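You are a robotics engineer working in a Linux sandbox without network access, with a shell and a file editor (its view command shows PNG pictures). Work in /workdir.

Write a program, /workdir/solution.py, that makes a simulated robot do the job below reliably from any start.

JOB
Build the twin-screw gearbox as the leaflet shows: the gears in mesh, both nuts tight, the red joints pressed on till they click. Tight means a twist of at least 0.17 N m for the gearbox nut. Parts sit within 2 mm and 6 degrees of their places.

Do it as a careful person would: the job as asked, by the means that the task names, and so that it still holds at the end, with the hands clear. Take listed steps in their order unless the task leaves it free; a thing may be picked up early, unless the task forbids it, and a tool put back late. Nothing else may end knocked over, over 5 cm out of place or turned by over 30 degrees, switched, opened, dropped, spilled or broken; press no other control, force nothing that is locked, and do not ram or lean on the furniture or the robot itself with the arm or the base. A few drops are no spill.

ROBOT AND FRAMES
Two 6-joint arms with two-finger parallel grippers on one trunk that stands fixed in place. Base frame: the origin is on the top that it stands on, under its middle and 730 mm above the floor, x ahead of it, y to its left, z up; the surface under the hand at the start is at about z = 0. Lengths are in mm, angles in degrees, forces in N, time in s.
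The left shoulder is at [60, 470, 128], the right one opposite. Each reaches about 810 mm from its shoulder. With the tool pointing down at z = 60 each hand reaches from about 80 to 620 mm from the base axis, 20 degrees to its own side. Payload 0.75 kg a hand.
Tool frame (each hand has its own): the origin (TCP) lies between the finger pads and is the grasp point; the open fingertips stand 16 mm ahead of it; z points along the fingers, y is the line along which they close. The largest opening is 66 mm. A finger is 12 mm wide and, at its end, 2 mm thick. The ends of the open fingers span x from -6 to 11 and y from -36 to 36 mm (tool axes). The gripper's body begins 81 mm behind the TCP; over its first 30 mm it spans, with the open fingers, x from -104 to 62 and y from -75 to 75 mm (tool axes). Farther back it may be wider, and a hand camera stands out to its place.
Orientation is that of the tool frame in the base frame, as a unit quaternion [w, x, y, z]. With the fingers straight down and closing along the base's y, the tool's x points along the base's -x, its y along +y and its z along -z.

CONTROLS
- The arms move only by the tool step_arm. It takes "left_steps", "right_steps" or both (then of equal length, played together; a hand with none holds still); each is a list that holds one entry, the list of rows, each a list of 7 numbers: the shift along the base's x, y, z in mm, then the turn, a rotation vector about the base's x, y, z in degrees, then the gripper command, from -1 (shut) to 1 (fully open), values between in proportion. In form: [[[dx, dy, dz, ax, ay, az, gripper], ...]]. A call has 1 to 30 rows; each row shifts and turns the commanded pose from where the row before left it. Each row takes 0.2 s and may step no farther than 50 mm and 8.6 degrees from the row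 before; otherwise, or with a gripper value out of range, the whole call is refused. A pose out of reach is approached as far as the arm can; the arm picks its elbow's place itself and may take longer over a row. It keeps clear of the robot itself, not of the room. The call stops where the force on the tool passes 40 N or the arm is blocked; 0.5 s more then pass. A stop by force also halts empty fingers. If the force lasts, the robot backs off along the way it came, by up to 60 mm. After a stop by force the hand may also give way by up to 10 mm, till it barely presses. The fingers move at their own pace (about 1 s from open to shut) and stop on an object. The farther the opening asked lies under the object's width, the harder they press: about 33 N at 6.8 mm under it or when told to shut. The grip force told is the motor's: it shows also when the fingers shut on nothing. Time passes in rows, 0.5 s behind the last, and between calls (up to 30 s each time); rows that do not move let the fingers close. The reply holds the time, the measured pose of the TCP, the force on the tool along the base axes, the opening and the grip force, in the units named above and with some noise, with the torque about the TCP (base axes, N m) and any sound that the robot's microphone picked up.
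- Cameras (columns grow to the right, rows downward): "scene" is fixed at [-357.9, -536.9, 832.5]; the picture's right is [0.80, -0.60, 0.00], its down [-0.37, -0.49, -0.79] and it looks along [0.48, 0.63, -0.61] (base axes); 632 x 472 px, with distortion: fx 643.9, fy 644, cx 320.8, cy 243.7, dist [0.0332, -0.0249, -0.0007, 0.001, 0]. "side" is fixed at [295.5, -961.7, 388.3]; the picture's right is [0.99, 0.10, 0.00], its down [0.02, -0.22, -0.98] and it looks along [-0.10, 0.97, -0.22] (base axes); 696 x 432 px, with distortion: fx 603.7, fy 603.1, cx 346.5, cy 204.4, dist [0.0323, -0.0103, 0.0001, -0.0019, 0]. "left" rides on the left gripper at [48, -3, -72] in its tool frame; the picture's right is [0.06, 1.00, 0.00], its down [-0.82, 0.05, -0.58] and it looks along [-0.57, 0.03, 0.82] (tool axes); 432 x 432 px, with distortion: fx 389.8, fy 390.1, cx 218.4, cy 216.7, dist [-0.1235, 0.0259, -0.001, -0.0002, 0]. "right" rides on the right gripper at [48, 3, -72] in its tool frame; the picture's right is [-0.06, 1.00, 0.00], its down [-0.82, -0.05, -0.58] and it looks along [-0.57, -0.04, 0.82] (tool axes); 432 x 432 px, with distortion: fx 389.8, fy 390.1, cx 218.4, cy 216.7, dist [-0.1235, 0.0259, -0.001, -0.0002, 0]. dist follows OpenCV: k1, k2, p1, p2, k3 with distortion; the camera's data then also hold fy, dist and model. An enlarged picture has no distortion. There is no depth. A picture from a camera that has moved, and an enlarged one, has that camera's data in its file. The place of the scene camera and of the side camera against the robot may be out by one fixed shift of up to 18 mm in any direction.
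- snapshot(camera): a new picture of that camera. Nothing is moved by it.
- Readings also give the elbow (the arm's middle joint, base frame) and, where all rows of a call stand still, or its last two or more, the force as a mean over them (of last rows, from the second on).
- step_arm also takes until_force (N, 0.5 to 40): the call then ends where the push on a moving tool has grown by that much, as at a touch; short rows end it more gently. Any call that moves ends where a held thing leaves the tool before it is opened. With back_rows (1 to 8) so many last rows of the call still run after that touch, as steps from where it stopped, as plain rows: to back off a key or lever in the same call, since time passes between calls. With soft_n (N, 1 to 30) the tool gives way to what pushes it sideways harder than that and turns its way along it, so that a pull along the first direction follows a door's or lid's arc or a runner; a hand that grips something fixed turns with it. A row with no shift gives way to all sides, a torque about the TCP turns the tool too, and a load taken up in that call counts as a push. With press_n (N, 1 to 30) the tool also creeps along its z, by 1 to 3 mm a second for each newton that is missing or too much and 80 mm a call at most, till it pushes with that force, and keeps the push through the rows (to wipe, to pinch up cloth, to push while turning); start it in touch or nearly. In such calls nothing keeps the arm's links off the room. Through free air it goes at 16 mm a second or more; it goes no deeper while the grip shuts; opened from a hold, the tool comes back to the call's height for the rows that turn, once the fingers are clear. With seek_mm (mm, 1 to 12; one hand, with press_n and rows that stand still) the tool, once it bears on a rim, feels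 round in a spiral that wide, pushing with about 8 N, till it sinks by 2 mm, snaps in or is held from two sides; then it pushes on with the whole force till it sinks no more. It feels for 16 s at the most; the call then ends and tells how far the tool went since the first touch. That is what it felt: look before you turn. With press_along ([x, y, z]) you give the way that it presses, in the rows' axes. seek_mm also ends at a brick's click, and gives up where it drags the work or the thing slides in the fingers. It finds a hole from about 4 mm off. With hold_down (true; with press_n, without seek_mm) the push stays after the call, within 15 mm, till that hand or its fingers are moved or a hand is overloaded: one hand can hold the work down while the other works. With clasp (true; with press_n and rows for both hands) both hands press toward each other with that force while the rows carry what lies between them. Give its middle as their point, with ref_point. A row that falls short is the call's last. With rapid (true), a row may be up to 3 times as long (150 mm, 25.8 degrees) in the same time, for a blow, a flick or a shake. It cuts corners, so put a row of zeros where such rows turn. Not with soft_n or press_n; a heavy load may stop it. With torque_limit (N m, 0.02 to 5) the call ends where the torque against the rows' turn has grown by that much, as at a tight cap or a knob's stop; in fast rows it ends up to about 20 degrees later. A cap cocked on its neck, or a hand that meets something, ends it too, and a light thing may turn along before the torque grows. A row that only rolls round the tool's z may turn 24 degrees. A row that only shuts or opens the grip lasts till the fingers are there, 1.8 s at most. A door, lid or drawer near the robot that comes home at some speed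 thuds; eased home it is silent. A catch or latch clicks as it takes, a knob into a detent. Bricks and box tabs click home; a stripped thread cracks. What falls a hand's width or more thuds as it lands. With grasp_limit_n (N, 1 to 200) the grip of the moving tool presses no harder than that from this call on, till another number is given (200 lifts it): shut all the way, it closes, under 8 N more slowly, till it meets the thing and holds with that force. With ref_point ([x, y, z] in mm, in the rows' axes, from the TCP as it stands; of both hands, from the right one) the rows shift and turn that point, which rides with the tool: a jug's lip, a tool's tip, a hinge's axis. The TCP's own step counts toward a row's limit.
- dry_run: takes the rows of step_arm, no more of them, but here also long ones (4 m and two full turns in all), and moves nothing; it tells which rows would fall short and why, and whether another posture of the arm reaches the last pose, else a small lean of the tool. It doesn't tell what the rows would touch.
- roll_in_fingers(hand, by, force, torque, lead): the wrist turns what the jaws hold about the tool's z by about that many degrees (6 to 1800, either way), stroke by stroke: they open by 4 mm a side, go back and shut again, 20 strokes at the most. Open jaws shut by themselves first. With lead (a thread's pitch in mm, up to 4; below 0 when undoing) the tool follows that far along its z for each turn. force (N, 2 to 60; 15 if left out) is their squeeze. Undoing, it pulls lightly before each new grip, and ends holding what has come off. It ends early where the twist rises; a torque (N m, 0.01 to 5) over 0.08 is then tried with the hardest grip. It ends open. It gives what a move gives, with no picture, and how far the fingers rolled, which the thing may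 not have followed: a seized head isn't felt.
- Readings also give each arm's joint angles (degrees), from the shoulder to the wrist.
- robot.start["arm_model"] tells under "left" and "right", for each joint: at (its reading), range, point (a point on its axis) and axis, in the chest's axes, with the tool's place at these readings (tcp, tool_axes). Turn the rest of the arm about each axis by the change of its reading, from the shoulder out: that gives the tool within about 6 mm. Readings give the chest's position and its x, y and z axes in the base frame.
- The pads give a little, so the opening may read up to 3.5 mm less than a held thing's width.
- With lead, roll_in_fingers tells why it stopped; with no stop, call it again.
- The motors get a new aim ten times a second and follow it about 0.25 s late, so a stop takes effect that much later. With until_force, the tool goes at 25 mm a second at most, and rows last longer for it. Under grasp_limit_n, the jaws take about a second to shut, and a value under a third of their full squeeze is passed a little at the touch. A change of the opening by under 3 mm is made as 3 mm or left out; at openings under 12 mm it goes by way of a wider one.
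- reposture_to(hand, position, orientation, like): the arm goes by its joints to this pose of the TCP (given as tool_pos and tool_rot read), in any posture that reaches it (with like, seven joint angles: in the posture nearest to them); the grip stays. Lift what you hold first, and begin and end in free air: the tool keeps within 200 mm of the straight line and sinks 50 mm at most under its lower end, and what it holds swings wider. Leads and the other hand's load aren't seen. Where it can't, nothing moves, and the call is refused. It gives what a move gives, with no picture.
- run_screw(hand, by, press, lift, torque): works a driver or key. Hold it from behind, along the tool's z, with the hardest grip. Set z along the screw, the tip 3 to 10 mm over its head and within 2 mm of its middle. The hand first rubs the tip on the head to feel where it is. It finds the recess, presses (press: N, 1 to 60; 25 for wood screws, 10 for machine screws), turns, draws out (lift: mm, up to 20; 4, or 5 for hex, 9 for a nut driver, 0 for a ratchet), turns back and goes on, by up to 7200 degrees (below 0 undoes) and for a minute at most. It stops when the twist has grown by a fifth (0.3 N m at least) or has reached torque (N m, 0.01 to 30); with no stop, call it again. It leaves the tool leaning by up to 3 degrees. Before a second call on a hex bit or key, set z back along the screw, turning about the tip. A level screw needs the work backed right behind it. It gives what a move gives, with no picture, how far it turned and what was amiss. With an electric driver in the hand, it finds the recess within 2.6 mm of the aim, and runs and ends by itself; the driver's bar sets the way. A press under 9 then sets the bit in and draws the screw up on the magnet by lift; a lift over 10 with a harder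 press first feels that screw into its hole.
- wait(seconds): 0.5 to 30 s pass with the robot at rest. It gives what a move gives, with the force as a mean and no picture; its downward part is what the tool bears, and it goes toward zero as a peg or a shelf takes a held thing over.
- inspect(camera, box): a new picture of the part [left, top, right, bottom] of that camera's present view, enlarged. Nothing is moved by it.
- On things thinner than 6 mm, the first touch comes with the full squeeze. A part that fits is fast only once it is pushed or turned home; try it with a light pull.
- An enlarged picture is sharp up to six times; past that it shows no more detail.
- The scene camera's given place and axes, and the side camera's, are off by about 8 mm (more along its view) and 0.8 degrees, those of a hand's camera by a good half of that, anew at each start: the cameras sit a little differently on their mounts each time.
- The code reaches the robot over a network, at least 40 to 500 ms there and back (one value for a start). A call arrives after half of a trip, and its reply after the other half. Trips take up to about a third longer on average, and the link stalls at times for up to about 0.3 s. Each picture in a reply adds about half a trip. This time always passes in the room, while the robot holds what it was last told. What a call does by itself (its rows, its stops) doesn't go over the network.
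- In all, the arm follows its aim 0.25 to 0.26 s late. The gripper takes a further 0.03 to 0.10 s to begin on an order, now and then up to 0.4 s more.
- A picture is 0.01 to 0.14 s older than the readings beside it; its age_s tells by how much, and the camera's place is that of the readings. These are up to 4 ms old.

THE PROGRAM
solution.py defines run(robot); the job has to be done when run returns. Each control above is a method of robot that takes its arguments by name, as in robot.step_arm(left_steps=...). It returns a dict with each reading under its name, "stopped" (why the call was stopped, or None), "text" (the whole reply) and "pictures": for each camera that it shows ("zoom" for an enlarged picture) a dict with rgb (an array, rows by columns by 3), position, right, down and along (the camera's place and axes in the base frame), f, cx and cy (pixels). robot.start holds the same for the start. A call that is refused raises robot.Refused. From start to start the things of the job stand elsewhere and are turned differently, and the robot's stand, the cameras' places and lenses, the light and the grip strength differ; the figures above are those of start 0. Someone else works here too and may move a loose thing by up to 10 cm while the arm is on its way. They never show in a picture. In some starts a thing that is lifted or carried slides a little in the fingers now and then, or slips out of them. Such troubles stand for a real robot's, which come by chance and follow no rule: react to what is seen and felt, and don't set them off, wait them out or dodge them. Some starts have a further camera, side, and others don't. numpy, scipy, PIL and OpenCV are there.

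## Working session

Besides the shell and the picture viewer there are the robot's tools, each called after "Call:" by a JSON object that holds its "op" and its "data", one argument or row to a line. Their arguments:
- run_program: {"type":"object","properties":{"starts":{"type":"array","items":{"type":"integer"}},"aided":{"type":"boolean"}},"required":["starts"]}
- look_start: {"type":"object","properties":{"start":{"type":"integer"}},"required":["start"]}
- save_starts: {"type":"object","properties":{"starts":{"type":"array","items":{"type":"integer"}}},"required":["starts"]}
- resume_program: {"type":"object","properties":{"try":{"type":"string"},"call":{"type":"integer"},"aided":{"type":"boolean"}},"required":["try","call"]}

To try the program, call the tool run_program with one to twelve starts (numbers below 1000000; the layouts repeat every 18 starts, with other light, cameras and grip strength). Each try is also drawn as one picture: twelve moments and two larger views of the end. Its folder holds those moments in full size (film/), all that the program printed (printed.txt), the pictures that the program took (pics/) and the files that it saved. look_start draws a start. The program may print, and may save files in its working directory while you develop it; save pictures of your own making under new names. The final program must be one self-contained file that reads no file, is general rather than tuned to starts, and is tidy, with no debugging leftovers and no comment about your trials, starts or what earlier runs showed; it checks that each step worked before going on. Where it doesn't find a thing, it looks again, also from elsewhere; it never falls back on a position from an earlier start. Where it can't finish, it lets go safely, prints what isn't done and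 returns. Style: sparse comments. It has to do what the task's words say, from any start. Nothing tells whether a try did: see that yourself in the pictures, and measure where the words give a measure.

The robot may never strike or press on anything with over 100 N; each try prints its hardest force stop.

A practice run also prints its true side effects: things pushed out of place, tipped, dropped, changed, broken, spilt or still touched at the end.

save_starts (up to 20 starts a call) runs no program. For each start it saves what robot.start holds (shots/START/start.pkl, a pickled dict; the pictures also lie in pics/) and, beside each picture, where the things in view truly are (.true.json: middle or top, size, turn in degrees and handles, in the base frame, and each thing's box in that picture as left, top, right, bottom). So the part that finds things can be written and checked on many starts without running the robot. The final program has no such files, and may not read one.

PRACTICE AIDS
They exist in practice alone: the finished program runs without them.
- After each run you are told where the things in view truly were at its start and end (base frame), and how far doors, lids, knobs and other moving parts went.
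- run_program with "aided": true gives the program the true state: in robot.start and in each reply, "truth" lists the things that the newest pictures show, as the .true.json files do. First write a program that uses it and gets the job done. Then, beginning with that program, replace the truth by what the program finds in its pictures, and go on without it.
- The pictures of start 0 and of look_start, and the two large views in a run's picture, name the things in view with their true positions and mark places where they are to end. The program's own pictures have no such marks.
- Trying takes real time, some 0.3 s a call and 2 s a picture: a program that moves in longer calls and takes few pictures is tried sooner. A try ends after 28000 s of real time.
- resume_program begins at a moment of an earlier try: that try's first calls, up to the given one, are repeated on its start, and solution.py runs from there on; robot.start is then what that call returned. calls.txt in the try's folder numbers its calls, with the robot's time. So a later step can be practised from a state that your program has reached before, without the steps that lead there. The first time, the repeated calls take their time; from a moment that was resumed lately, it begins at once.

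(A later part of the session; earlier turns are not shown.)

```bash
cd /workdir && cat src/e_table.py src/f_plan.py
```

```text
# ---------------------------------------------------------------- the table and what lies on it

def colours(rgb):
    """Each pixel's redness, blueness and brightness against the green table's, as logarithms."""
    r, g, b = np.log(cv2.GaussianBlur(rgb.astype(np.float32), (0, 0), 0.8) + 8).transpose(2, 0, 1)
    features = np.dstack([r - g, b - g, g])
    green = (2 * g - r - b > 0.14) & (g > np.log(45))
    if green.mean() < 0.03:
        return None
    return features - np.median(features[green], axis=0)


def table_mask(tint):
    return (np.hypot(tint[..., 0], tint[..., 1]) < 0.11) & (abs(tint[..., 2] + 0.1) < 0.6)


def finger_mask(view):
    mask = np.zeros(view.size[::-1], np.uint8)
    for side, (_, T) in zip(FINGERS, view.fingers):
        corners = view.project(apply(T, finger_section(side, 0) + finger_section(side, 55)))
        cv2.fillConvexPoly(mask, cv2.convexHull(corners.clip(-5000, 5000).astype(np.int32)), 1)
    return cv2.dilate(mask, np.ones((7, 7))) > 0


CELL = 5.0
GRID = np.stack(np.meshgrid(np.arange(-250, 850, CELL), np.arange(-650, 950, CELL), indexing='ij'), -1)
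STAND = Shape(drums=[(60, 470, -50, 92, 106), (60, -470, -50, 92, 106), (0, 0, -50, 62, 54)])    # the robot's own feet
UNDER_STAND = STAND.distance(np.pad(GRID.reshape(-1, 2), ((0, 0), (0, 1)))).reshape(GRID.shape[:2]) < 15


def from_above(view, image, height=0):
    """The image's values at the grid's cells; nan where it does not show them."""
    points = np.dstack([GRID, np.full(GRID.shape[:2], height)])
    pixels = view.project(points).astype(np.float32)
    image = np.where(finger_mask(view), np.nan, image).astype(np.float32)
    out = cv2.remap(image, pixels, None, cv2.INTER_NEAREST, borderValue=np.nan)
    return np.where(np.linalg.norm(points - view.camera[:3, 3], axis=2) < 800, out, np.nan)


def distance_inside(mask):
    return cv2.distanceTransform(mask.astype(np.uint8), cv2.DIST_L2, 5) * CELL


def find_base(view):
    """The fit of the gearbox's base in a picture of the table, and the pose it was fitted from; or None."""
    tint = colours(view.rgb)
    if tint is None:
        return None
    covered = from_above(view, table_mask(tint), 45) == 0
    depth = cv2.GaussianBlur(distance_inside(covered), (0, 0), 2)
    found = []
    for i, j in zip(*np.nonzero((depth >= cv2.dilate(depth, np.ones((9, 9)))) & (depth > 20) & (depth < 85))):
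        near = GRID[(depth > 0.6 * depth[i, j]) & (np.linalg.norm(GRID - GRID[i, j], axis=2) < 110)]
        along = np.linalg.eigh(np.cov(near.T))[1][:, 1]
        guess = shift(*near.mean(0), 0) @ turn(Z, wrap(heading(along) - 90, 180))
        seen = fit([view], [Body(BASE, guess)], spread((22, 22, 18), (3, 3, 7)), about=apply(guess, (0, 0, 45)), tries=24)
        if seen.count > 90:
            found.append((seen, guess))
    best = max(found, key=lambda f: f[0].score, default=None)
    return best if best and best[0].score > 0.5 else None


def disc(radius):
    return cv2.getStructuringElement(cv2.MORPH_ELLIPSE, (2 * int(radius) + 1,) * 2)


def spot_parts(view, tint):
    """(merit, kind, place) for each patch that has a part's colour and size and lies on the table."""
    table, free = table_mask(tint), ~finger_mask(view)
    free[:3], free[-3:], free[:, :3], free[:, -3:] = False, False, False, False
    tints = np.r_[[kind.tint for kind in KINDS], OTHER_TINTS]
    nearest = np.argmin([(((tint - t) * TINT_SCALE) ** 2).sum(2) for t in tints], 0)
    nearest[nearest == KINDS.index(NUT)] = KINDS.index(LARGE_GEAR)
    spots = []
    for mask in [~table] + [~table & (nearest == k) for k in range(len(KINDS))]:
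        mask = cv2.morphologyEx(cv2.morphologyEx(np.uint8(mask & free), cv2.MORPH_OPEN, disc(1)), cv2.MORPH_CLOSE, disc(2))
        count, labels, stats, centres = cv2.connectedComponentsWithStats(mask)
        for label in range(1, count):
            eye, (left, top, wide, high, area) = view.camera[:3, 3], stats[label]
            mm = norm(view.on_plane(centres[label], 12) - eye) / view.f
            if not 130 < area * mm ** 2 < 11000 or mm * view.f > 650:
                continue
            window = np.s_[max(top - 25, 0):top + high + 25, max(left - 25, 0):left + wide + 25]
            blob = np.uint8(labels[window] == label)
            around = cv2.dilate(blob, disc(3 + 7 / mm)) > cv2.dilate(blob, disc(1 + 3 / mm))
            whole = free[window][cv2.dilate(blob, disc(2)) > 0].all()
            misses = np.linalg.norm((np.median(tint[window][blob > 0], 0) - tints) * TINT_SCALE, axis=1)
            misses[:len(KINDS)] += [0.12 * np.log(area * mm ** 2 / kind.area) ** 2 * (kind is not BAR) for kind in KINDS]
            bare = (table & free)[window][around].mean()
            if misses.argmin() < len(KINDS) and misses.min() < 0.25:
                kind = KINDS[misses.argmin()]
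                if 0.33 < area * mm ** 2 / kind.area < 2.6 and (bare > 0.25 if kind is BAR else bare > 0.45 and whole):
                    place = view.on_plane(centres[label], min(0.7 * kind.height, 22) + 12 * (kind is BAR))
                    spots.append((bare * (1 - 3 * misses.min()) * (1 if whole else 0.3), kind, place * (1, 1, 0)))
    kept = []
    for spot in sorted(spots, key=lambda spot: -spot[0]):
        if all(norm(spot[2] - other[2]) > (100 if spot[1] is other[1] is BAR else min(other[1].extent, 20) + 8) for other in kept):
            kept.append(spot)
    return kept


class Part:
    """A loose part: its pose on the table, or while it is carried its hold, the pose in the tool frame."""

    def __init__(self, kind, place, merit):
        self.kind, self.merit, self.hold, self.troubles, self.examined = kind, merit, None, 0, False
        self.pose = shift(place) @ kind.rests[0]

    @property
    def place(self):
        return apply(self.pose, self.kind.middle) * (1, 1, 0)

    @property
    def body(self):
        return Body(self.kind.shape, self.pose)


def footprint(points, margin):
    mask = np.zeros(GRID.shape[:2], np.uint8)
    cv2.fillConvexPoly(mask, cv2.convexHull(np.int32(np.rint((points[:, :2] - GRID[0, 0]) / CELL))[:, ::-1].copy()), 1)
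    return distance_inside(mask == 0) <= margin


def cells(points):
    return tuple(np.rint((points[..., :2] - GRID[0, 0]) / CELL).clip(0, np.array(GRID.shape[:2]) - 1).astype(int).T)


class Scene:
    """What is known of the table: the base with the parts built in, the loose parts, and where it is bare."""

    def __init__(self):
        self.base, self.mounted, self.parts, self.pending = None, [], [], []
        self.bare, self.gaps = np.zeros(GRID.shape[:2], bool), {}
        self.walls = np.array([[-190, -600], [640, 555.0]])    # corners of the space known to be free of walls

    def assembly(self, base=None):
        base = self.base if base is None else base
        return [] if base is None else [Body(BASE, base)] + [Body(kind.toothless, base @ T) for kind, T in self.mounted]

    def take_in(self, view):
        tint = colours(view.rgb)
        if tint is None:
            return
        bare = from_above(view, cv2.erode(np.uint8(table_mask(tint)), disc(1))) == 1
        bare = cv2.morphologyEx(np.uint8(bare), cv2.MORPH_OPEN, disc(1)) > 0
        self.bare |= bare
        self.gaps = {}
        wide = distance_inside(self.bare) > 25
        if wide.any():
            self.walls[1, 1] = max(self.walls[1, 1], (GRID[wide] @ (-0.03, 1)).max() + 17)
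        unmatched = list(self.parts)
        for merit, kind, place in spot_parts(view, tint):
            if (abs(apply(inv(self.base), place)[:2]) < (36, 104)).all() or norm(place) < 70:
                continue
            twins = [part for part in unmatched if part.kind is kind and norm(part.place - place) < kind.extent + 18]
            if twins:
                part = min(twins, key=lambda part: norm(part.place - place))
                unmatched.remove(part)
                if merit > 0.6 * part.merit:
                    part.pose = shift(place - part.place) @ part.pose
                part.merit = max(part.merit, merit)
            else:
                self.parts.append(Part(kind, place, merit))
        gone = distance_inside(bare)
        self.parts = [part for part in self.parts if part not in unmatched or gone[cells(part.place)] < 12]

    def confirm(self, part, T):
        """Notes a part's exact pose, and forgets what else was thought to be there."""
        part.pose, part.merit, part.examined, self.gaps = T, 1.0, True, {}
        self.parts = [part] + [other for other in self.parts if other is not part and (
            other.examined or part.kind.shape.distance(apply(inv(T), [other.place + 8 * Z]))[0] > 14)]

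    def take_away(self, part):
        self.parts.remove(part)
        if part.kind is not BAR:
            self.bare |= footprint(apply(part.pose, part.kind.corners), 6)
        self.gaps = {}

    def put(self, part):
        self.parts.append(part)
        self.gaps = {}

    def gap_maps(self, spare):
        """For each cell how far it is to what covers the table: to anything, to wide things and to very wide ones.

        Wide things may stand tall; the very wide ones are the leaflets, which lean back.
        """
        if spare not in self.gaps:
            free = self.bare | UNDER_STAND | footprint(apply(self.base, box_corners((-40, -108, 0), (40, 108, 0))), 15)
            if spare:
                free |= footprint(apply(spare.pose, spare.kind.corners), 20 + 0.2 * spare.kind.height)
            depth = distance_inside(~free)
            leaning = distance_inside(depth < 80) - np.maximum(depth, 80)
            upright = distance_inside((depth < 42) | (leaning < -20)) - 42
            self.gaps[spare] = distance_inside(free) - CELL / 2, upright, leaning
        return self.gaps[spare]

    def distance(self, points, spare=None):
        """How far the points are from everything but the table and the spare part."""
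        gap = np.minimum(points[:, :2] - self.walls[0], self.walls[1] - points[:, :2]).min(1)
        loose = [part for part in self.parts if part is not spare and part.merit > 0.5 and (part.examined or part.kind is not BAR)]
        for shape, T in self.assembly() + self.pending + [part.body for part in loose]:
            near = np.linalg.norm(points - T[:3, 3], axis=1) < (230 if shape in (BASE, BAR.shape) else 140)
            if near.any():
                gap[near] = np.minimum(gap[near], shape.distance(apply(inv(T), points[near])))
        if self.bare.any():
            cell, z = cells(points), points[:, 2]
            for distances, slope, height in zip(self.gap_maps(spare), (0, 0, 0.55), (22, 115, 270)):
                gap = np.minimum(gap, np.maximum((distances[cell] + slope * z) / np.hypot(1, slope), z - height))
        return gap


# ---------------------------------------------------------------- choosing poses and ways

def tool_turn(yaw, tilt=0):
    """Fingers down; a tilt above 0 points them toward the camera's side."""
    return turn(Z, yaw) @ DOWN @ turn(Y, tilt)


HAND = np.array([(54, 0, -80, 15), (0, -55, -100, 24), (0, 0, -100, 28), (0, 55, -100, 24), (-88, 0, -128, 28),
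                 (-62, 0, -123, 25), (-34, 0, -114, 25), (0, 0, -145, 38), (0, 0, -200, 42)], float)
FINGER_POINTS = np.array([[[*np.add(a, b) / 2, 0.055 * back] for back in (0, 4, *range(9, 80, 7))
                           for a, b in itertools.combinations_with_replacement(finger_section(side, back), 2)]
                          for side in (-1, 1)])
MAST = np.array([(12, 0, 60), (-133, 0, 545)], float)

Choice = namedtuple('Choice', 'cost posture tag')


def hand_balls(width):
    return np.vstack([HAND] + [points + (0, side * width / 2, 0, 0) for side, points in zip((-1, 1), FINGER_POINTS)])


def likeness(A, B):
    return np.exp(-(norm(A[:3, 3] - B[:3, 3]) / 70) ** 2 - (norm(A[:3, :3] - B[:3, :3]) / 0.7) ** 2)


class Planner:
    """Chooses postures and ways that keep the arms clear of the scene."""

    def __init__(self, scene):
        self.scene = scene
        self.mishaps = []    # tool poses at which the present step has failed

    def room(self, arm, postures, width=None, spare=None, loaded=True):
        """The least gap between the arm and anything else at each of the postures, up to 60 mm.

        With a width, the hand is at work: its fingers may come closer, and their gaps count up to threefold.
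        """
        hand, open_hand = hand_balls(arm.width if width is None else width), hand_balls(66)[1:]
        load = apply(arm.load.hold, arm.load.kind.corners) if arm.load and loaded else np.zeros((0, 3))
        radii = np.r_[hand[:, 3], np.zeros(len(load)), np.full(5, 38)]
        closeness = 1 if width is None else np.interp(radii, (1, 4, 15), (3, 2, 1))
        balls, gaps = [], []
        for q in postures:
            T, axes, joints = arm.chain(q)
            balls.append(np.r_[apply(T, np.r_[hand[:, :3], load]), np.linspace(joints[2], joints[4], 5)])
            behind_elbow = apply(turn(axes[1], -8, joints[1]), joints[2])[1] + 55 * abs(axes[1, 1])
            T, _, joints = arm.linkage.chain(q)
            read = apply(T, open_hand[:, :3])
            own = np.min([STAND.distance(read), to_segment(read, *MAST) - 22, to_segment(read, *joints[1:3]) - 46], 0)
            gaps.append(min((own - open_hand[:, 3]).min() - 5, (balls[-1][:len(HAND), 2] - HAND[:, 3]).min(),
                            4 * (self.scene.walls[1, 1] + 6 - behind_elbow)))
        balls = np.vstack(balls)
        gap = np.minimum(self.scene.distance(balls, spare), to_segment(balls, *MAST) - 18)
        gap = (gap.reshape(len(postures), -1) - radii) * closeness
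        return np.minimum(gap.min(1), gaps).clip(None, 60)

    def best_posture(self, arm, choices, wanted, rise=0, then=lambda tag: 0, limit=np.inf, **options):
        """Of (cost, tool pose, tag) choices the cheapest that has room and is in reach, also from `rise` above.

        `then` gives the cost of what has to follow a choice; none that costs `limit` or more is taken.
        """
        best = Choice(limit, None, None)
        choices = [(cost + sum(8 * likeness(T, mishap) for mishap in self.mishaps), T, tag) for cost, T, tag in choices]
        for cost, T, tag in sorted(choices, key=lambda choice: choice[0]):
            if cost >= best.cost:
                break
            q = arm.joints_for(T)
            above = arm.joints_for(shift(0, 0, rise) @ T, q) if rise and q is not None else q
            if above is None:
                continue
            gap = self.room(arm, [q], **options)[0]
            stretch = max(0, 47 - q[2], 38 - above[2]) * 1.5 if rise else max(0, 26 - q[2])
            cost += max(0, wanted - gap) / wanted * 10 + max(0, abs(q[5]) - 110) / 20 + stretch / 3
            if gap > 0 and cost < best.cost:
                best = min(best, Choice(cost + then(tag), above, tag), key=lambda choice: choice.cost)
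        return best if best.cost < limit else None

    def raised(self, arm, q, height):
        """A posture like q with the tool at least at that height, drawn in as far as that needs."""
        T = arm.chain(q)[0]
        inward = unit((arm.shoulder - T[:3, 3]) * (1, 1, 0))
        for back in (0, 20, 40, 70, 100, 140, 180, -40, -80, -130):
            higher = arm.joints_for(shift(Z * max(0, height - T[2, 3]) + inward * back) @ T, q)
            if higher is not None and higher[2] > 25 and higher[1] > -15:
                return higher
        return q

    def travel(self, arm, goal):
        """Goes to a posture by the lowest way that has room; a load is first lifted clear."""
        ends = self.room(arm, [arm.q, goal]).clip(None, 22) - 2
        best = None
        for height in (0, 110, 150, 190, 230, 270, 320)[bool(arm.load):]:
            way = [arm.q, self.raised(arm, arm.q, height), self.raised(arm, goal, height), goal] if height else [arm.q, goal]
            steps = np.vstack([np.linspace(a, b, int((abs(b - a) / (2.5, 2.5, 3, 6, 6, 10)).max()) + 2) for a, b in zip(way, way[1:])])
            places = np.array([arm.linkage.chain(q)[0][:3, 3] for q in steps])
            away = np.linalg.norm(places[:, None] - places[[0, -1]], axis=2)
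            spare = (self.room(arm, steps) - np.minimum((ends + 0.1 * away).min(1), 20)).min()
            if not best or spare > best[0]:
                best = spare, way
            if spare >= 0:
                break
        arm.follow(best[1][1:])

    def aimed(self, arm, target, distance, T):
        """The tool's pose, turned like T, from which its camera has the target well in view."""
        camera = T @ arm.mount
        return shift(target - apply(camera, distance * unit((0, -0.14, 1)))) @ T

    def blind(self, arm, T, target):
        """The share of the target's surroundings that the base hides from the camera at a tool pose."""
        eye, points = apply(T, arm.mount[:3, 3]), target + box_corners((-12, -12, 0), (12, 12, 10))
        if self.scene.base is None:
            return 0
        to_base = inv(self.scene.base)
        return BASE.hides(apply(to_base, points), apply(to_base, eye), 1).mean()

    def viewpoint(self, arm, target, distance, avoid=None, best_tilt=30):
        """A posture for a look at the target; `avoid` is a place from which it has been looked at."""
        choices = []
        for yaw, tilt, share in itertools.product(range(0, 360, 30), (30, 15, 0, -15), (1, 0.8, 1.3)):
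            T = self.aimed(arm, target, distance * share, tool_turn(yaw, tilt))
            cost = abs(best_tilt - tilt) / 5 + 15 * abs(1 - share) + angle_between(T[:3, 0], arm.tool[:3, 0]) / 45
            if avoid is not None:
                cost += max(0, 1 - norm(apply(T, arm.mount[:3, 3]) - avoid) / (0.6 * distance)) * 12
            choices.append((cost + 25 * self.blind(arm, T, target), T, None))
        return self.best_posture(arm, choices, 40)

    def park(self, arm):
        swing = 15 * np.sign(arm.shoulder[1]) * (arm.name == 'left')
        self.travel(arm, arm.joints_for(turn(Z, -swing, arm.shoulder) @ shift(*arm.shoulder[:2] + (250, 0), 320) @ DOWN))
```

```bash
cd /workdir && cat src/g_look.py
```

```text
# ---------------------------------------------------------------- finding things

SEARCH = GRID[::4, ::4].reshape(-1, 2)
SEARCH = np.pad(SEARCH[((SEARCH > (-130, -570)) & (SEARCH < (660, 720))).all(1)], ((0, 0), (0, 1)))
IN_REACH = ((SEARCH[:, :2] > (-60, -250)) & (SEARCH[:, :2] < (570, 610))).all(1)


def outline_box(T, kind, margin):
    corners = apply(T, kind.corners)
    return np.vstack([corners + margin * way for way in (*np.eye(3), *-np.eye(3))])


def stands(T):
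    return abs(T[2, 2]) > 0.97


def fit_part(views, kind, start, modes, others=()):
    """The score and the pose of a part near a starting pose; its teeth may stand in any way."""
    about, phases, found = apply(start, kind.middle), [0], []
    if 0 < kind.period < 90:
        modes, phases = np.c_[modes, spread(0, (0, 0, kind.period / 6), start)], (0, -1, 1)
    for phase in phases:
        T = start @ turn(Z, phase * kind.period / 3)
        seen = fit(views, [Body(kind.shape, T)], modes, others, about, tries=6)
        found.append((seen.score * (seen.count > 40), seen.motion @ T))
    score, T = max(found, key=lambda f: f[0])
    for along in range(-40, 41, 8) if kind is BAR and score > 0.35 else ():    # its long edges fit anywhere along it
        seen = fit(views, [Body(kind.shape, T @ shift(along, 0, 0))], spread((3, 0.5, 0.5), 0.4, T), others, tries=0)
        found.append((seen.score * (seen.count > 40) - 0.01, seen.motion @ T @ shift(along, 0, 0)))
    return max(found, key=lambda f: f[0])


def has_colour(view, kind, T, others):
    """Whether the picture has the part's colour where the part would show."""
    points, tint = apply(T, (kind.corners + kind.middle) / 2), colours(view.rgb)
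    pixels = view.project(points)
    u, v = pixels[view.inside(pixels) & ~view.hidden(points, others + view.fingers)].astype(int).T
    if tint is None or not len(u):
        return len(u) > 0
    return norm((np.median(tint[v, u], 0) - kind.tint) * TINT_SCALE) < 0.22 + 0.2 * norm(kind.tint[:2])


class Finder(Planner):
    """Calibrates the arms on the base, and finds the loose parts with the hands' cameras."""

    def __init__(self, robot):
        super().__init__(Scene())
        self.left, self.right = self.arms = [Arm(robot, name) for name in ('left', 'right')]
        self.working, self.outlooks = self.right, []
        self.unseen = np.ones(len(SEARCH))

    def go(self, arm, posture):
        """Takes an arm to a posture once the other one is out of its way."""
        if self.working is not arm:
            self.park(self.working)
            self.working = arm
        self.travel(arm, posture)

    def covered(self, arm, q):
        camera = arm.chain(q)[0] @ arm.mount
        ahead = apply(inv(camera), SEARCH)
        inside = (abs(ahead[:, :2]) < ahead[:, 2:] * (0.38, 0.5)).all(1) & (ahead[:, 2] < 560)
        to_base = inv(self.scene.base)
        inside[inside] = ~BASE.hides(apply(to_base, SEARCH[inside]), apply(to_base, camera[:3, 3]), 8)
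        return inside

    def sight_base(self, arm, view):
        centre = apply(self.scene.base, (0, 0, PLATE))
        seen = fit([view], self.scene.assembly(), arm.doubt(centre), about=centre, tries=24)
        if seen.score > 0.55 and seen.count > 80:
            arm.learn(seen, centre)
            return True
        return False

    def glance(self, arm):
        """Takes a whole picture and notes what it shows."""
        picture = arm.picture()
        view = arm.view(picture, arm.q, arm.width)
        if self.sight_base(arm, view):
            view = arm.view(picture, arm.q, arm.width)
        self.scene.take_in(view)
        self.unseen[self.covered(arm, arm.q)] *= 0.1

    def first_sight(self, arm):
        """Looks down on the table till the arm's camera shows the base."""
        mounted, place = False, None
        for target in ((290, 130, 0), (290, 20, 0), (260, 240, 0), (380, 130, 0), (200, 80, 0), (300, -90, 0)):
            if self.scene.base is not None:
                target = self.scene.base[:3, 3] - 100 * Y
            best = self.viewpoint(arm, np.array(target), 430, place)
            if best:
                self.go(arm, best.posture)
                place = apply(arm.tool, arm.mount[:3, 3])
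                mounted = mounted or arm.find_mount()
                found = mounted and find_base(arm.look())
                if found:
                    return found
        raise Failed(f'the {arm.name} camera does not show the base')

    def calibrate(self, arm):
        seen, guess = self.first_sight(arm)
        found, scene = seen.motion @ guess, self.scene
        if scene.base is None:
            scene.base = shift(*found[:2, 3], 0) @ turn(Z, heading(found[:3, 0]))
        found = found @ turn(Z, 180 * (found[:3, 0] @ scene.base[:3, 0] < 0))
        arm.learn(seen._replace(motion=found @ inv(scene.base)), apply(found, (0, 0, 45)))
        centre, shots = apply(scene.base, (0, 0, PLATE)), []
        for yaw, tilt, distance in ((0, 0, 260), (-50, 10, 220), (-110, -5, 210), (-20, -20, 230), (30, 15, 210), (70, -10, 230), (120, 5, 220)):
            turns = [(more, tool_turn(heading(centre - arm.shoulder) + yaw, tilt - more)) for more in (0, 15, 30)]
            best = self.best_posture(arm, [(more / 8, self.aimed(arm, centre, distance, T), None) for more, T in turns], 30)
            if best and best.cost < 8:
                self.go(arm, best.posture)
                shots.append((arm.picture(), arm.q, arm.width))
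                self.sight_base(arm, arm.view(*shots[-1]))
        if arm is self.left:
            scene.base = arm.anchor() @ scene.base
        for x, y, yaw, tilt in itertools.product(range(-40, 600, 100), range(-460, 660, 100), (0, 90, 180, 270), (25, 0)):
            target = np.array([x, y, 0])
            q = arm.joints_for(self.aimed(arm, target, 400, tool_turn(heading(target - arm.shoulder) + yaw, tilt)))
            if q is not None and q[1] > -32 and q[2] > 25 and abs(q[5]) < 125:
                self.outlooks.append((arm, q, self.covered(arm, q) * (1 if tilt else 0.7)))
        return shots

    def explore(self, interest, least):
        """Looks from where most of the interesting places that are not yet seen come into view."""
        def gain(outlook):
            arm, q, covered = outlook
            return covered @ (interest * self.unseen) * (1 if arm is self.working else 0.3) / (1 + abs(q - arm.q).max() / 400)
        for outlook in sorted(self.outlooks, key=gain, reverse=True):
            arm, q, covered = outlook
            if covered @ (interest * self.unseen) > least and self.room(arm, [q])[0] > 15:
                self.outlooks = [other for other in self.outlooks if other is not outlook]
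                self.go(arm, q)
                self.glance(arm)
                return True
        return False

    def survey(self):
        shots = [(arm, shot) for arm in self.arms for shot in self.calibrate(arm)]
        while self.explore(IN_REACH, 45):
            pass
        for arm, shot in shots:
            self.scene.take_in(arm.view(*shot))

    def refit(self, view, kind, start, mm, degrees, propped=False):
        """Fits a part that rests on the table."""
        tilt = 9 if propped else 2.5 if kind is BAR else 1
        modes = spread((mm, mm, 2 + 2 * propped), (tilt, tilt, degrees * (kind is BAR or not stands(start))))
        if not stands(start):
            modes = np.c_[modes, spread(0, 3, start)[:, :2]]
        return fit_part([view], kind, start, modes, self.scene.assembly())

    def examine(self, arm, part):
        """Finds in a close picture how the part rests, flat or propped on something; returns whether it is there."""
        kind, best = part.kind, (0, None)
        view = arm.look(part.place + box_corners((-1, -1, 0), (1, 1, 1)) * (kind.extent + 8, kind.extent + 8, kind.height))
        for prop, rest in itertools.product((0, 16, -16), kind.rests):
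            upright = stands(rest) and kind is not BAR
            if best[0] > 0.55 and (prop or not stands(rest)):
                continue
            for yaw in range(0, 180 if kind.two_way or upright else 360, (60 if prop else 180) if upright else 20):
                start = shift(part.place) @ turn(Z, yaw) @ turn(Y, prop, apply(rest, kind.middle)) @ rest
                score, T = self.refit(view, kind, start, 6 + kind.radius / 4, 9, bool(prop))
                best = max(best, (score - 0.08 * bool(prop), T), key=lambda f: f[0])
        if best[0] < (0.45 if part.merit > 0.5 else 0.52) or not has_colour(view, kind, best[1], self.scene.assembly()):
            return False
        self.scene.confirm(part, best[1])
        return True

    def arm_for(self, place):
        return self.left if norm((place - self.left.shoulder)[:2]) < max(620, norm((place - self.right.shoulder)[:2])) else self.right

    def look_at(self, target, distance, avoid=None, best_tilt=30):
        """Has a glance at a place on the table; returns the arm that took it, if one could."""
        first = self.arm_for(target)
        for arm in sorted(self.arms, key=lambda arm: arm is not first):
            best = self.viewpoint(arm, target, distance, avoid, best_tilt)
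            if best:
                self.go(arm, best.posture)
                self.glance(arm)
                return arm
        return None

    def locate(self, part):
        """Has a close look at a part, if need be from two sides; returns whether it is there."""
        eye = None
        for _ in range(2):
            arm = self.look_at(part.place, 330 if part.kind is BAR else 220, eye, 30 if part.kind is BAR else 0)
            if part not in self.scene.parts:
                return False
            if arm and self.examine(arm, part):
                return True
            eye = arm and apply(arm.tool, arm.mount[:3, 3])
        self.scene.parts.remove(part)
        return False

    def find(self, kind, near):
        """A loose part of that kind with its pose; the search spreads from a place where one may be."""
        self.unseen[:] = 1
        for _ in range(24):
            parts = [part for part in self.scene.parts if part.kind is kind]
            part = max(parts, key=lambda part: min(part.merit, 0.6) - norm(part.place - near) / 3000 - part.troubles / 12, default=None)
            interest = np.exp(-0.5 * (np.linalg.norm(SEARCH - near, axis=1) / 110) ** 2) + 0.02 + 0.03 * IN_REACH
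            if part and (part.merit > 0.5 or interest @ self.unseen < 0.4 * interest.sum()):
                if self.locate(part):
                    return part
                near = part.place if part.merit > 0.5 else near
            elif not self.explore(interest, 0):
                break
        raise Failed(f'no {kind.name} was found')
```

```bash
cd /workdir && cat src/h_handle.py
```

```text
# ---------------------------------------------------------------- picking up and putting down

REACH_IN = 3.0    # how far the fingertips go beyond the middle of the contact
OPENINGS = ((0, 15.0), (3, 9.0))    # the cost of opening the fingers so much wider than a part
# how far a part may have slid in the fingers, along and about the tool's axes, the likeliest first
SLIDES = [((1.5, 0.5, 1.5), (1, 4, 1)), ((2, 0.7, 2), (4, 5, 4)), ((4, 0.7, 4), (2, 12, 2)), ((6, 1, 6), (3, 28, 3))]
SPOTS = SEARCH[((SEARCH[:, :2] > (60, -220)) & (SEARCH[:, :2] < (520, 500))).all(1)]

Grasp = namedtuple('Grasp', 'cost arm hold posture pose width')


class Lost(Failed):
    """The part is no longer in the fingers, or not where it was seen."""


def nominal_hold(arm, kind, lean):
    """A part's pose in the tool frame; with the part upright the tool is tilted by lean."""
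    pad = -arm.errors[18] if kind is NUT else PAD
    return shift(pad, 0, TIP - REACH_IN) @ turn(Y, -lean) @ inv(DOWN) @ shift(0, 0, -kind.grip)


def touching(kind, lean):
    """The pose in the tool frame of an upright part on whose top the shut fingertips rest."""
    return shift(PAD - HALF_TIP * np.sign(lean), 0, TIP) @ turn(Y, -lean) @ inv(DOWN) @ shift(0, 0, -kind.height)


def spins(kind):
    return np.arange(0, 359, kind.period or 15)


def tilt_of(T):
    return angle_between(T[:3, 2], -Z)


def tip_height(T, width):
    return min(apply(T @ shift(0, side * width / 2, 0), finger_section(side, 0))[:, 2].min() for side in (-1, 1))


def above_table(T, width):
    return shift(0, 0, max(0, 1.5 - tip_height(T, width))) @ T


def headroom(kind, T):
    """How far above its grip the hand has to be to pass over a part."""
    return apply(T, kind.corners)[:, 2].max() - apply(T, (0, 0, kind.grip))[2] + 18


def rolled_level(T):
    """A lying part's pose, turned about its own axis till its y is level and its x points down."""
    side = unit(np.cross(Z, T[:3, 2]))
    return pose(np.c_[np.cross(side, T[:3, 2]), side, T[:3, 2]], T[:3, 3])


def grasp_poses(kind, rest):
    """A resting part's pose, turned in each of the ways in which the fingers can close across it."""
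    if stands(rest):
        T = aligned(rest, Z * np.sign(rest[2, 2]))
        rest = shift(apply(rest, kind.middle) - apply(T, kind.middle)) @ T
    if stands(rest) or kind is BAR:
        return [rest @ turn(Z, spin) for spin in spins(kind)]
    poses = [rolled_level(rest)]
    if kind.two_way:
        poses.append(rolled_level(rest @ turn(Y, 180, kind.middle)))
    return [T @ turn(Z, spin + roll) for T in poses for spin in (0, 180) for roll in (0, -14, 14, -28, 28)]


class Handler(Finder):
    """Picks parts up, and moves them on the table."""

    def best_grasp(self, arm, part, lean, limit=np.inf, rest=None):
        kind, rest, grasps = part.kind, part.pose if rest is None else rest, []
        centred, place = nominal_hold(arm, kind, lean), apply(rest, kind.middle) * (1, 1, 0)
        poses = [P for P in grasp_poses(kind, rest) if tilt_of(P @ inv(centred)) < 52]
        for along, (more, opening) in itertools.product((0, 25, -25, 45, -45) if kind is BAR else (0,), OPENINGS):
            if poses and not any(grasp.cost < 7 for grasp in grasps):
                hold, width, more = centred @ shift(along, 0, 0), kind.width + opening, more + abs(along) / 12
                tools = [above_table(P @ inv(hold), width) for P in poses]
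                costs = [more + tilt_of(T) / 12 + 6 * abs(T[2, 1]) + 6 * self.blind(arm, shift(25 * Z) @ T, place) for T in tools]
                best = self.best_posture(arm, zip(costs, tools, poses), 12, headroom(kind, poses[0]), limit=limit, width=width, spare=part)
                if best:
                    grasps.append(Grasp(best.cost, arm, hold, best.posture, best.tag, width))
        return min(grasps, key=lambda grasp: grasp.cost, default=None)

    def draw_clear(self, part):
        """Draws a flat part that lies badly for a grasp aside with the fingertips; returns whether it has."""
        def cost(move):
            grasps = [self.best_grasp(arm, part, lean, 12, move @ part.pose) for lean in (0, 20, -20)]
            gap = self.scene.distance(apply(move @ part.pose, part.kind.corners), part).min()
            to_base = BASE.distance(apply(inv(self.scene.base) @ move, [part.place]))[0]
            hindered = 20 - min(to_base, 60) / 10
            return min([grasp.cost for grasp in grasps if grasp], default=hindered) + norm(move[:3, 3]) / 20 + max(0, -gap) / 10

        arm, level, now = self.arm_for(part.place), aligned(part.pose, Z), np.eye(4)
        if cost(now) < 8:
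            return False
        move = min([now] + [shift(apply(turn(Z, way), length * X)) for way in range(0, 360, 45) for length in (25, 50)], key=cost)
        choices = [(abs(lean) / 15, level @ turn(Z, spin) @ inv(touching(part.kind, lean)))
                   for spin in range(0, 360, 30) for lean in (0, 15, -15, 30, -30)]
        best = self.best_posture(arm, [(more, T, T) for more, T in choices], 15, 25, width=0, spare=part)
        say(' draw', move[:3, 3], cost(np.eye(4)), cost(move), best and best.cost)
        if not best or move is now:
            return False
        arm.grip = opening_command(0)
        self.go(arm, best.posture)
        arm.move_to(shift(0, 0, 4) @ best.tag, (2, 2))
        for share in np.linspace(0, 1, 6):
            arm.press_to(shift(share * move[:3, 3]) @ best.tag, 6)
            say('  drawn', difference(arm.tool, best.tag), arm.force)
        arm.relax()
        arm.move_to(shift(0, 0, 30) @ arm.tool)
        arm.set_opening(66)
        part.pose, part.examined = move @ part.pose, False
        return True

    def holding(self, arm):
        return -4 < arm.width - arm.load.kind.width < 2

    def fit_hold(self, arm, view, others):
        """Finds how the part sits in the fingers; returns whether the picture shows it."""
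        part, tool = arm.load, arm.tool
        contact, best = apply(tool, (PAD, 0, TIP - REACH_IN)), (0, None)
        for mm, degrees in SLIDES:
            if best[0] < 0.62:
                start = best[1] if best[0] > 0.3 else tool @ part.hold
                modes = transfer(apply(start, part.kind.middle) - contact) @ spread(mm, degrees, tool)
                found = fit_part([view], part.kind, start, modes, others)
                best = found if found[0] > best[0] + 0.04 else best
        shown = best[0] > (0.33 if part.kind in (SMALL_GEAR, SLEEVE) else 0.42)    # these two have faint edges
        if shown:
            part.hold = inv(tool) @ best[1]
        return shown

    def check_hold(self, arm, view=None, others=()):
        kind = arm.load.kind
        if not self.holding(arm):
            raise Lost(f'the {kind.name} is not in the fingers')
        if view and self.fit_hold(arm, view, others):
            return
        if not self.fit_hold(arm, arm.look(outline_box(arm.tool @ arm.load.hold, kind, 8)), others):
            raise Failed(f'the {kind.name} does not show in the fingers')

    def pick(self, part, grasp, lift=22):
        kind, arm, start = part.kind, grasp.arm, grasp.pose
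        arm.grip = opening_command(grasp.width)
        self.go(arm, grasp.posture)
        score, T = self.refit(arm.look(outline_box(start, kind, 8)), kind, part.pose, 3, 4)
        say(' pick', score, difference(T, part.pose))
        if score < 0.42:
            raise Lost(f'the {kind.name} is not where it was')
        part.pose = T
        start = min(grasp_poses(kind, T), key=lambda P: norm(difference(P, start)))
        target = above_table(start @ inv(grasp.hold), grasp.width)
        if norm(difference(target, arm.tool)[:2]) > 3:
            arm.move_to(shift(0, 0, headroom(kind, start)) @ target, (3, 6))
        arm.move_to(shift(0, 0, 7) @ target)
        if not arm.move_to(target, (1.5, 1.3), 8):
            raise Failed(f'the fingers do not get down to the {kind.name}')
        say(' at', difference(arm.tool, target))
        arm.set_opening(0)
        part.hold = inv(arm.tool) @ start
        part.hold = shift(0, -apply(part.hold, (0, 0, kind.grip))[1], 0) @ part.hold
        arm.load = part
        if not self.holding(arm):
            self.let_go(arm)
            raise Lost(f'the fingers missed the {kind.name}')
        self.scene.take_away(part)
        arm.move_to(shift(0, 0, lift) @ arm.tool)
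        self.check_hold(arm)
        say(' hold', difference(part.hold, grasp.hold), arm.width)

    def let_go(self, arm):
        """Opens the fingers and draws them back clear of the part."""
        arm.relax()
        part, arm.load = arm.load, None
        part.pose = arm.tool @ part.hold
        arm.set_opening(max(part.kind.width + 10, 18))
        arm.move_to(arm.tool @ shift(0, 0, apply(part.hold, part.kind.corners)[:, 2].min() - TIP - 14))

    def free_spots(self, arm, taker, part):
        """Places on the table, with their costs, where one hand can put a part for a hand to take it well."""
        reach = [np.linalg.norm((SPOTS - a.shoulder)[:, :2], axis=1) for a in (taker, arm)]
        gap = self.scene.distance(SPOTS + 10 * Z, part)
        to_base = BASE.distance(apply(inv(self.scene.base), SPOTS + 5 * Z))
        cost = (45 - gap).clip(0) / 4 + (80 - to_base).clip(0) / 12 + np.linalg.norm(SPOTS - part.place, axis=1) / 150
        cost += (abs(reach[0] - 385) - 145).clip(0) / 8 + (reach[1] - 550).clip(0) / 30
        cost += (170 - np.linalg.norm(SPOTS, axis=1)).clip(0) / 10 + 1000 * (gap < part.kind.width / 2 + 8)
        return [(cost[k], SPOTS[k]) for k in np.argsort(cost)[:16] if cost[k] < 1000]

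    def best_rest(self, arm, taker, part, hold, limit=np.inf):
        """Where to put a part down, upright if that can be."""
        def regrasp(rest):
            grasps = [] if stands(rest) else [self.best_grasp(taker, part, lean, 12, rest) for lean in (45, -45)]
            return 0 if stands(rest) else min([max(0, grasp.cost - 5) for grasp in grasps if grasp], default=np.inf)

        kind, choices, spots = part.kind, [], self.free_spots(arm, taker, part)
        rests = [(0, UPRIGHT)] + [(9, rest @ turn(Z, spin)) for rest in kind.rests for spin in (0, 180) if abs(rest[2, 2]) < 0.1]
        for more, rest in rests:
            tilt = tilt_of(rest @ inv(hold))
            for (cost, spot), yaw in itertools.product(spots if tilt < 58 else [], range(0, 360, 30)):
                P = shift(spot) @ turn(Z, yaw) @ rest
                if kind is BAR:
                    cost += max(0, 15 - self.scene.distance(apply(P, kind.corners), part).min())
                across = abs(P[:3, 2] @ unit((taker.shoulder - spot) * (1, 1, 0)))
                choices.append((more + cost + across + tilt / 12, P @ inv(hold), P))
        return self.best_posture(arm, choices, 12, 25, regrasp, limit, width=kind.width + 15, spare=part, loaded=False)

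    def put_down(self, arm, taker):
        part = arm.load
        best = self.best_rest(arm, taker, part, part.hold)
        if not best:
            raise Failed(f'there is no place for the {part.kind.name}')
        say(' put down at', best.tag[:3, 3], best.tag[:3, 2], best.cost)
        self.go(arm, best.posture)
        if not self.holding(arm):
            raise Lost(f'the {part.kind.name} is not in the fingers')
        self.fit_hold(arm, arm.look(outline_box(arm.tool @ part.hold, part.kind, 8)), ())
        arm.move_to(shift(0, 0, 6) @ best.tag @ inv(part.hold))
        arm.push_to(shift(0, 0, -2.5) @ best.tag @ inv(part.hold))
        say(' down', difference(arm.tool @ part.hold, best.tag), arm.force)
        self.let_go(arm)
        part.pose = best.tag
        self.scene.put(part)
```

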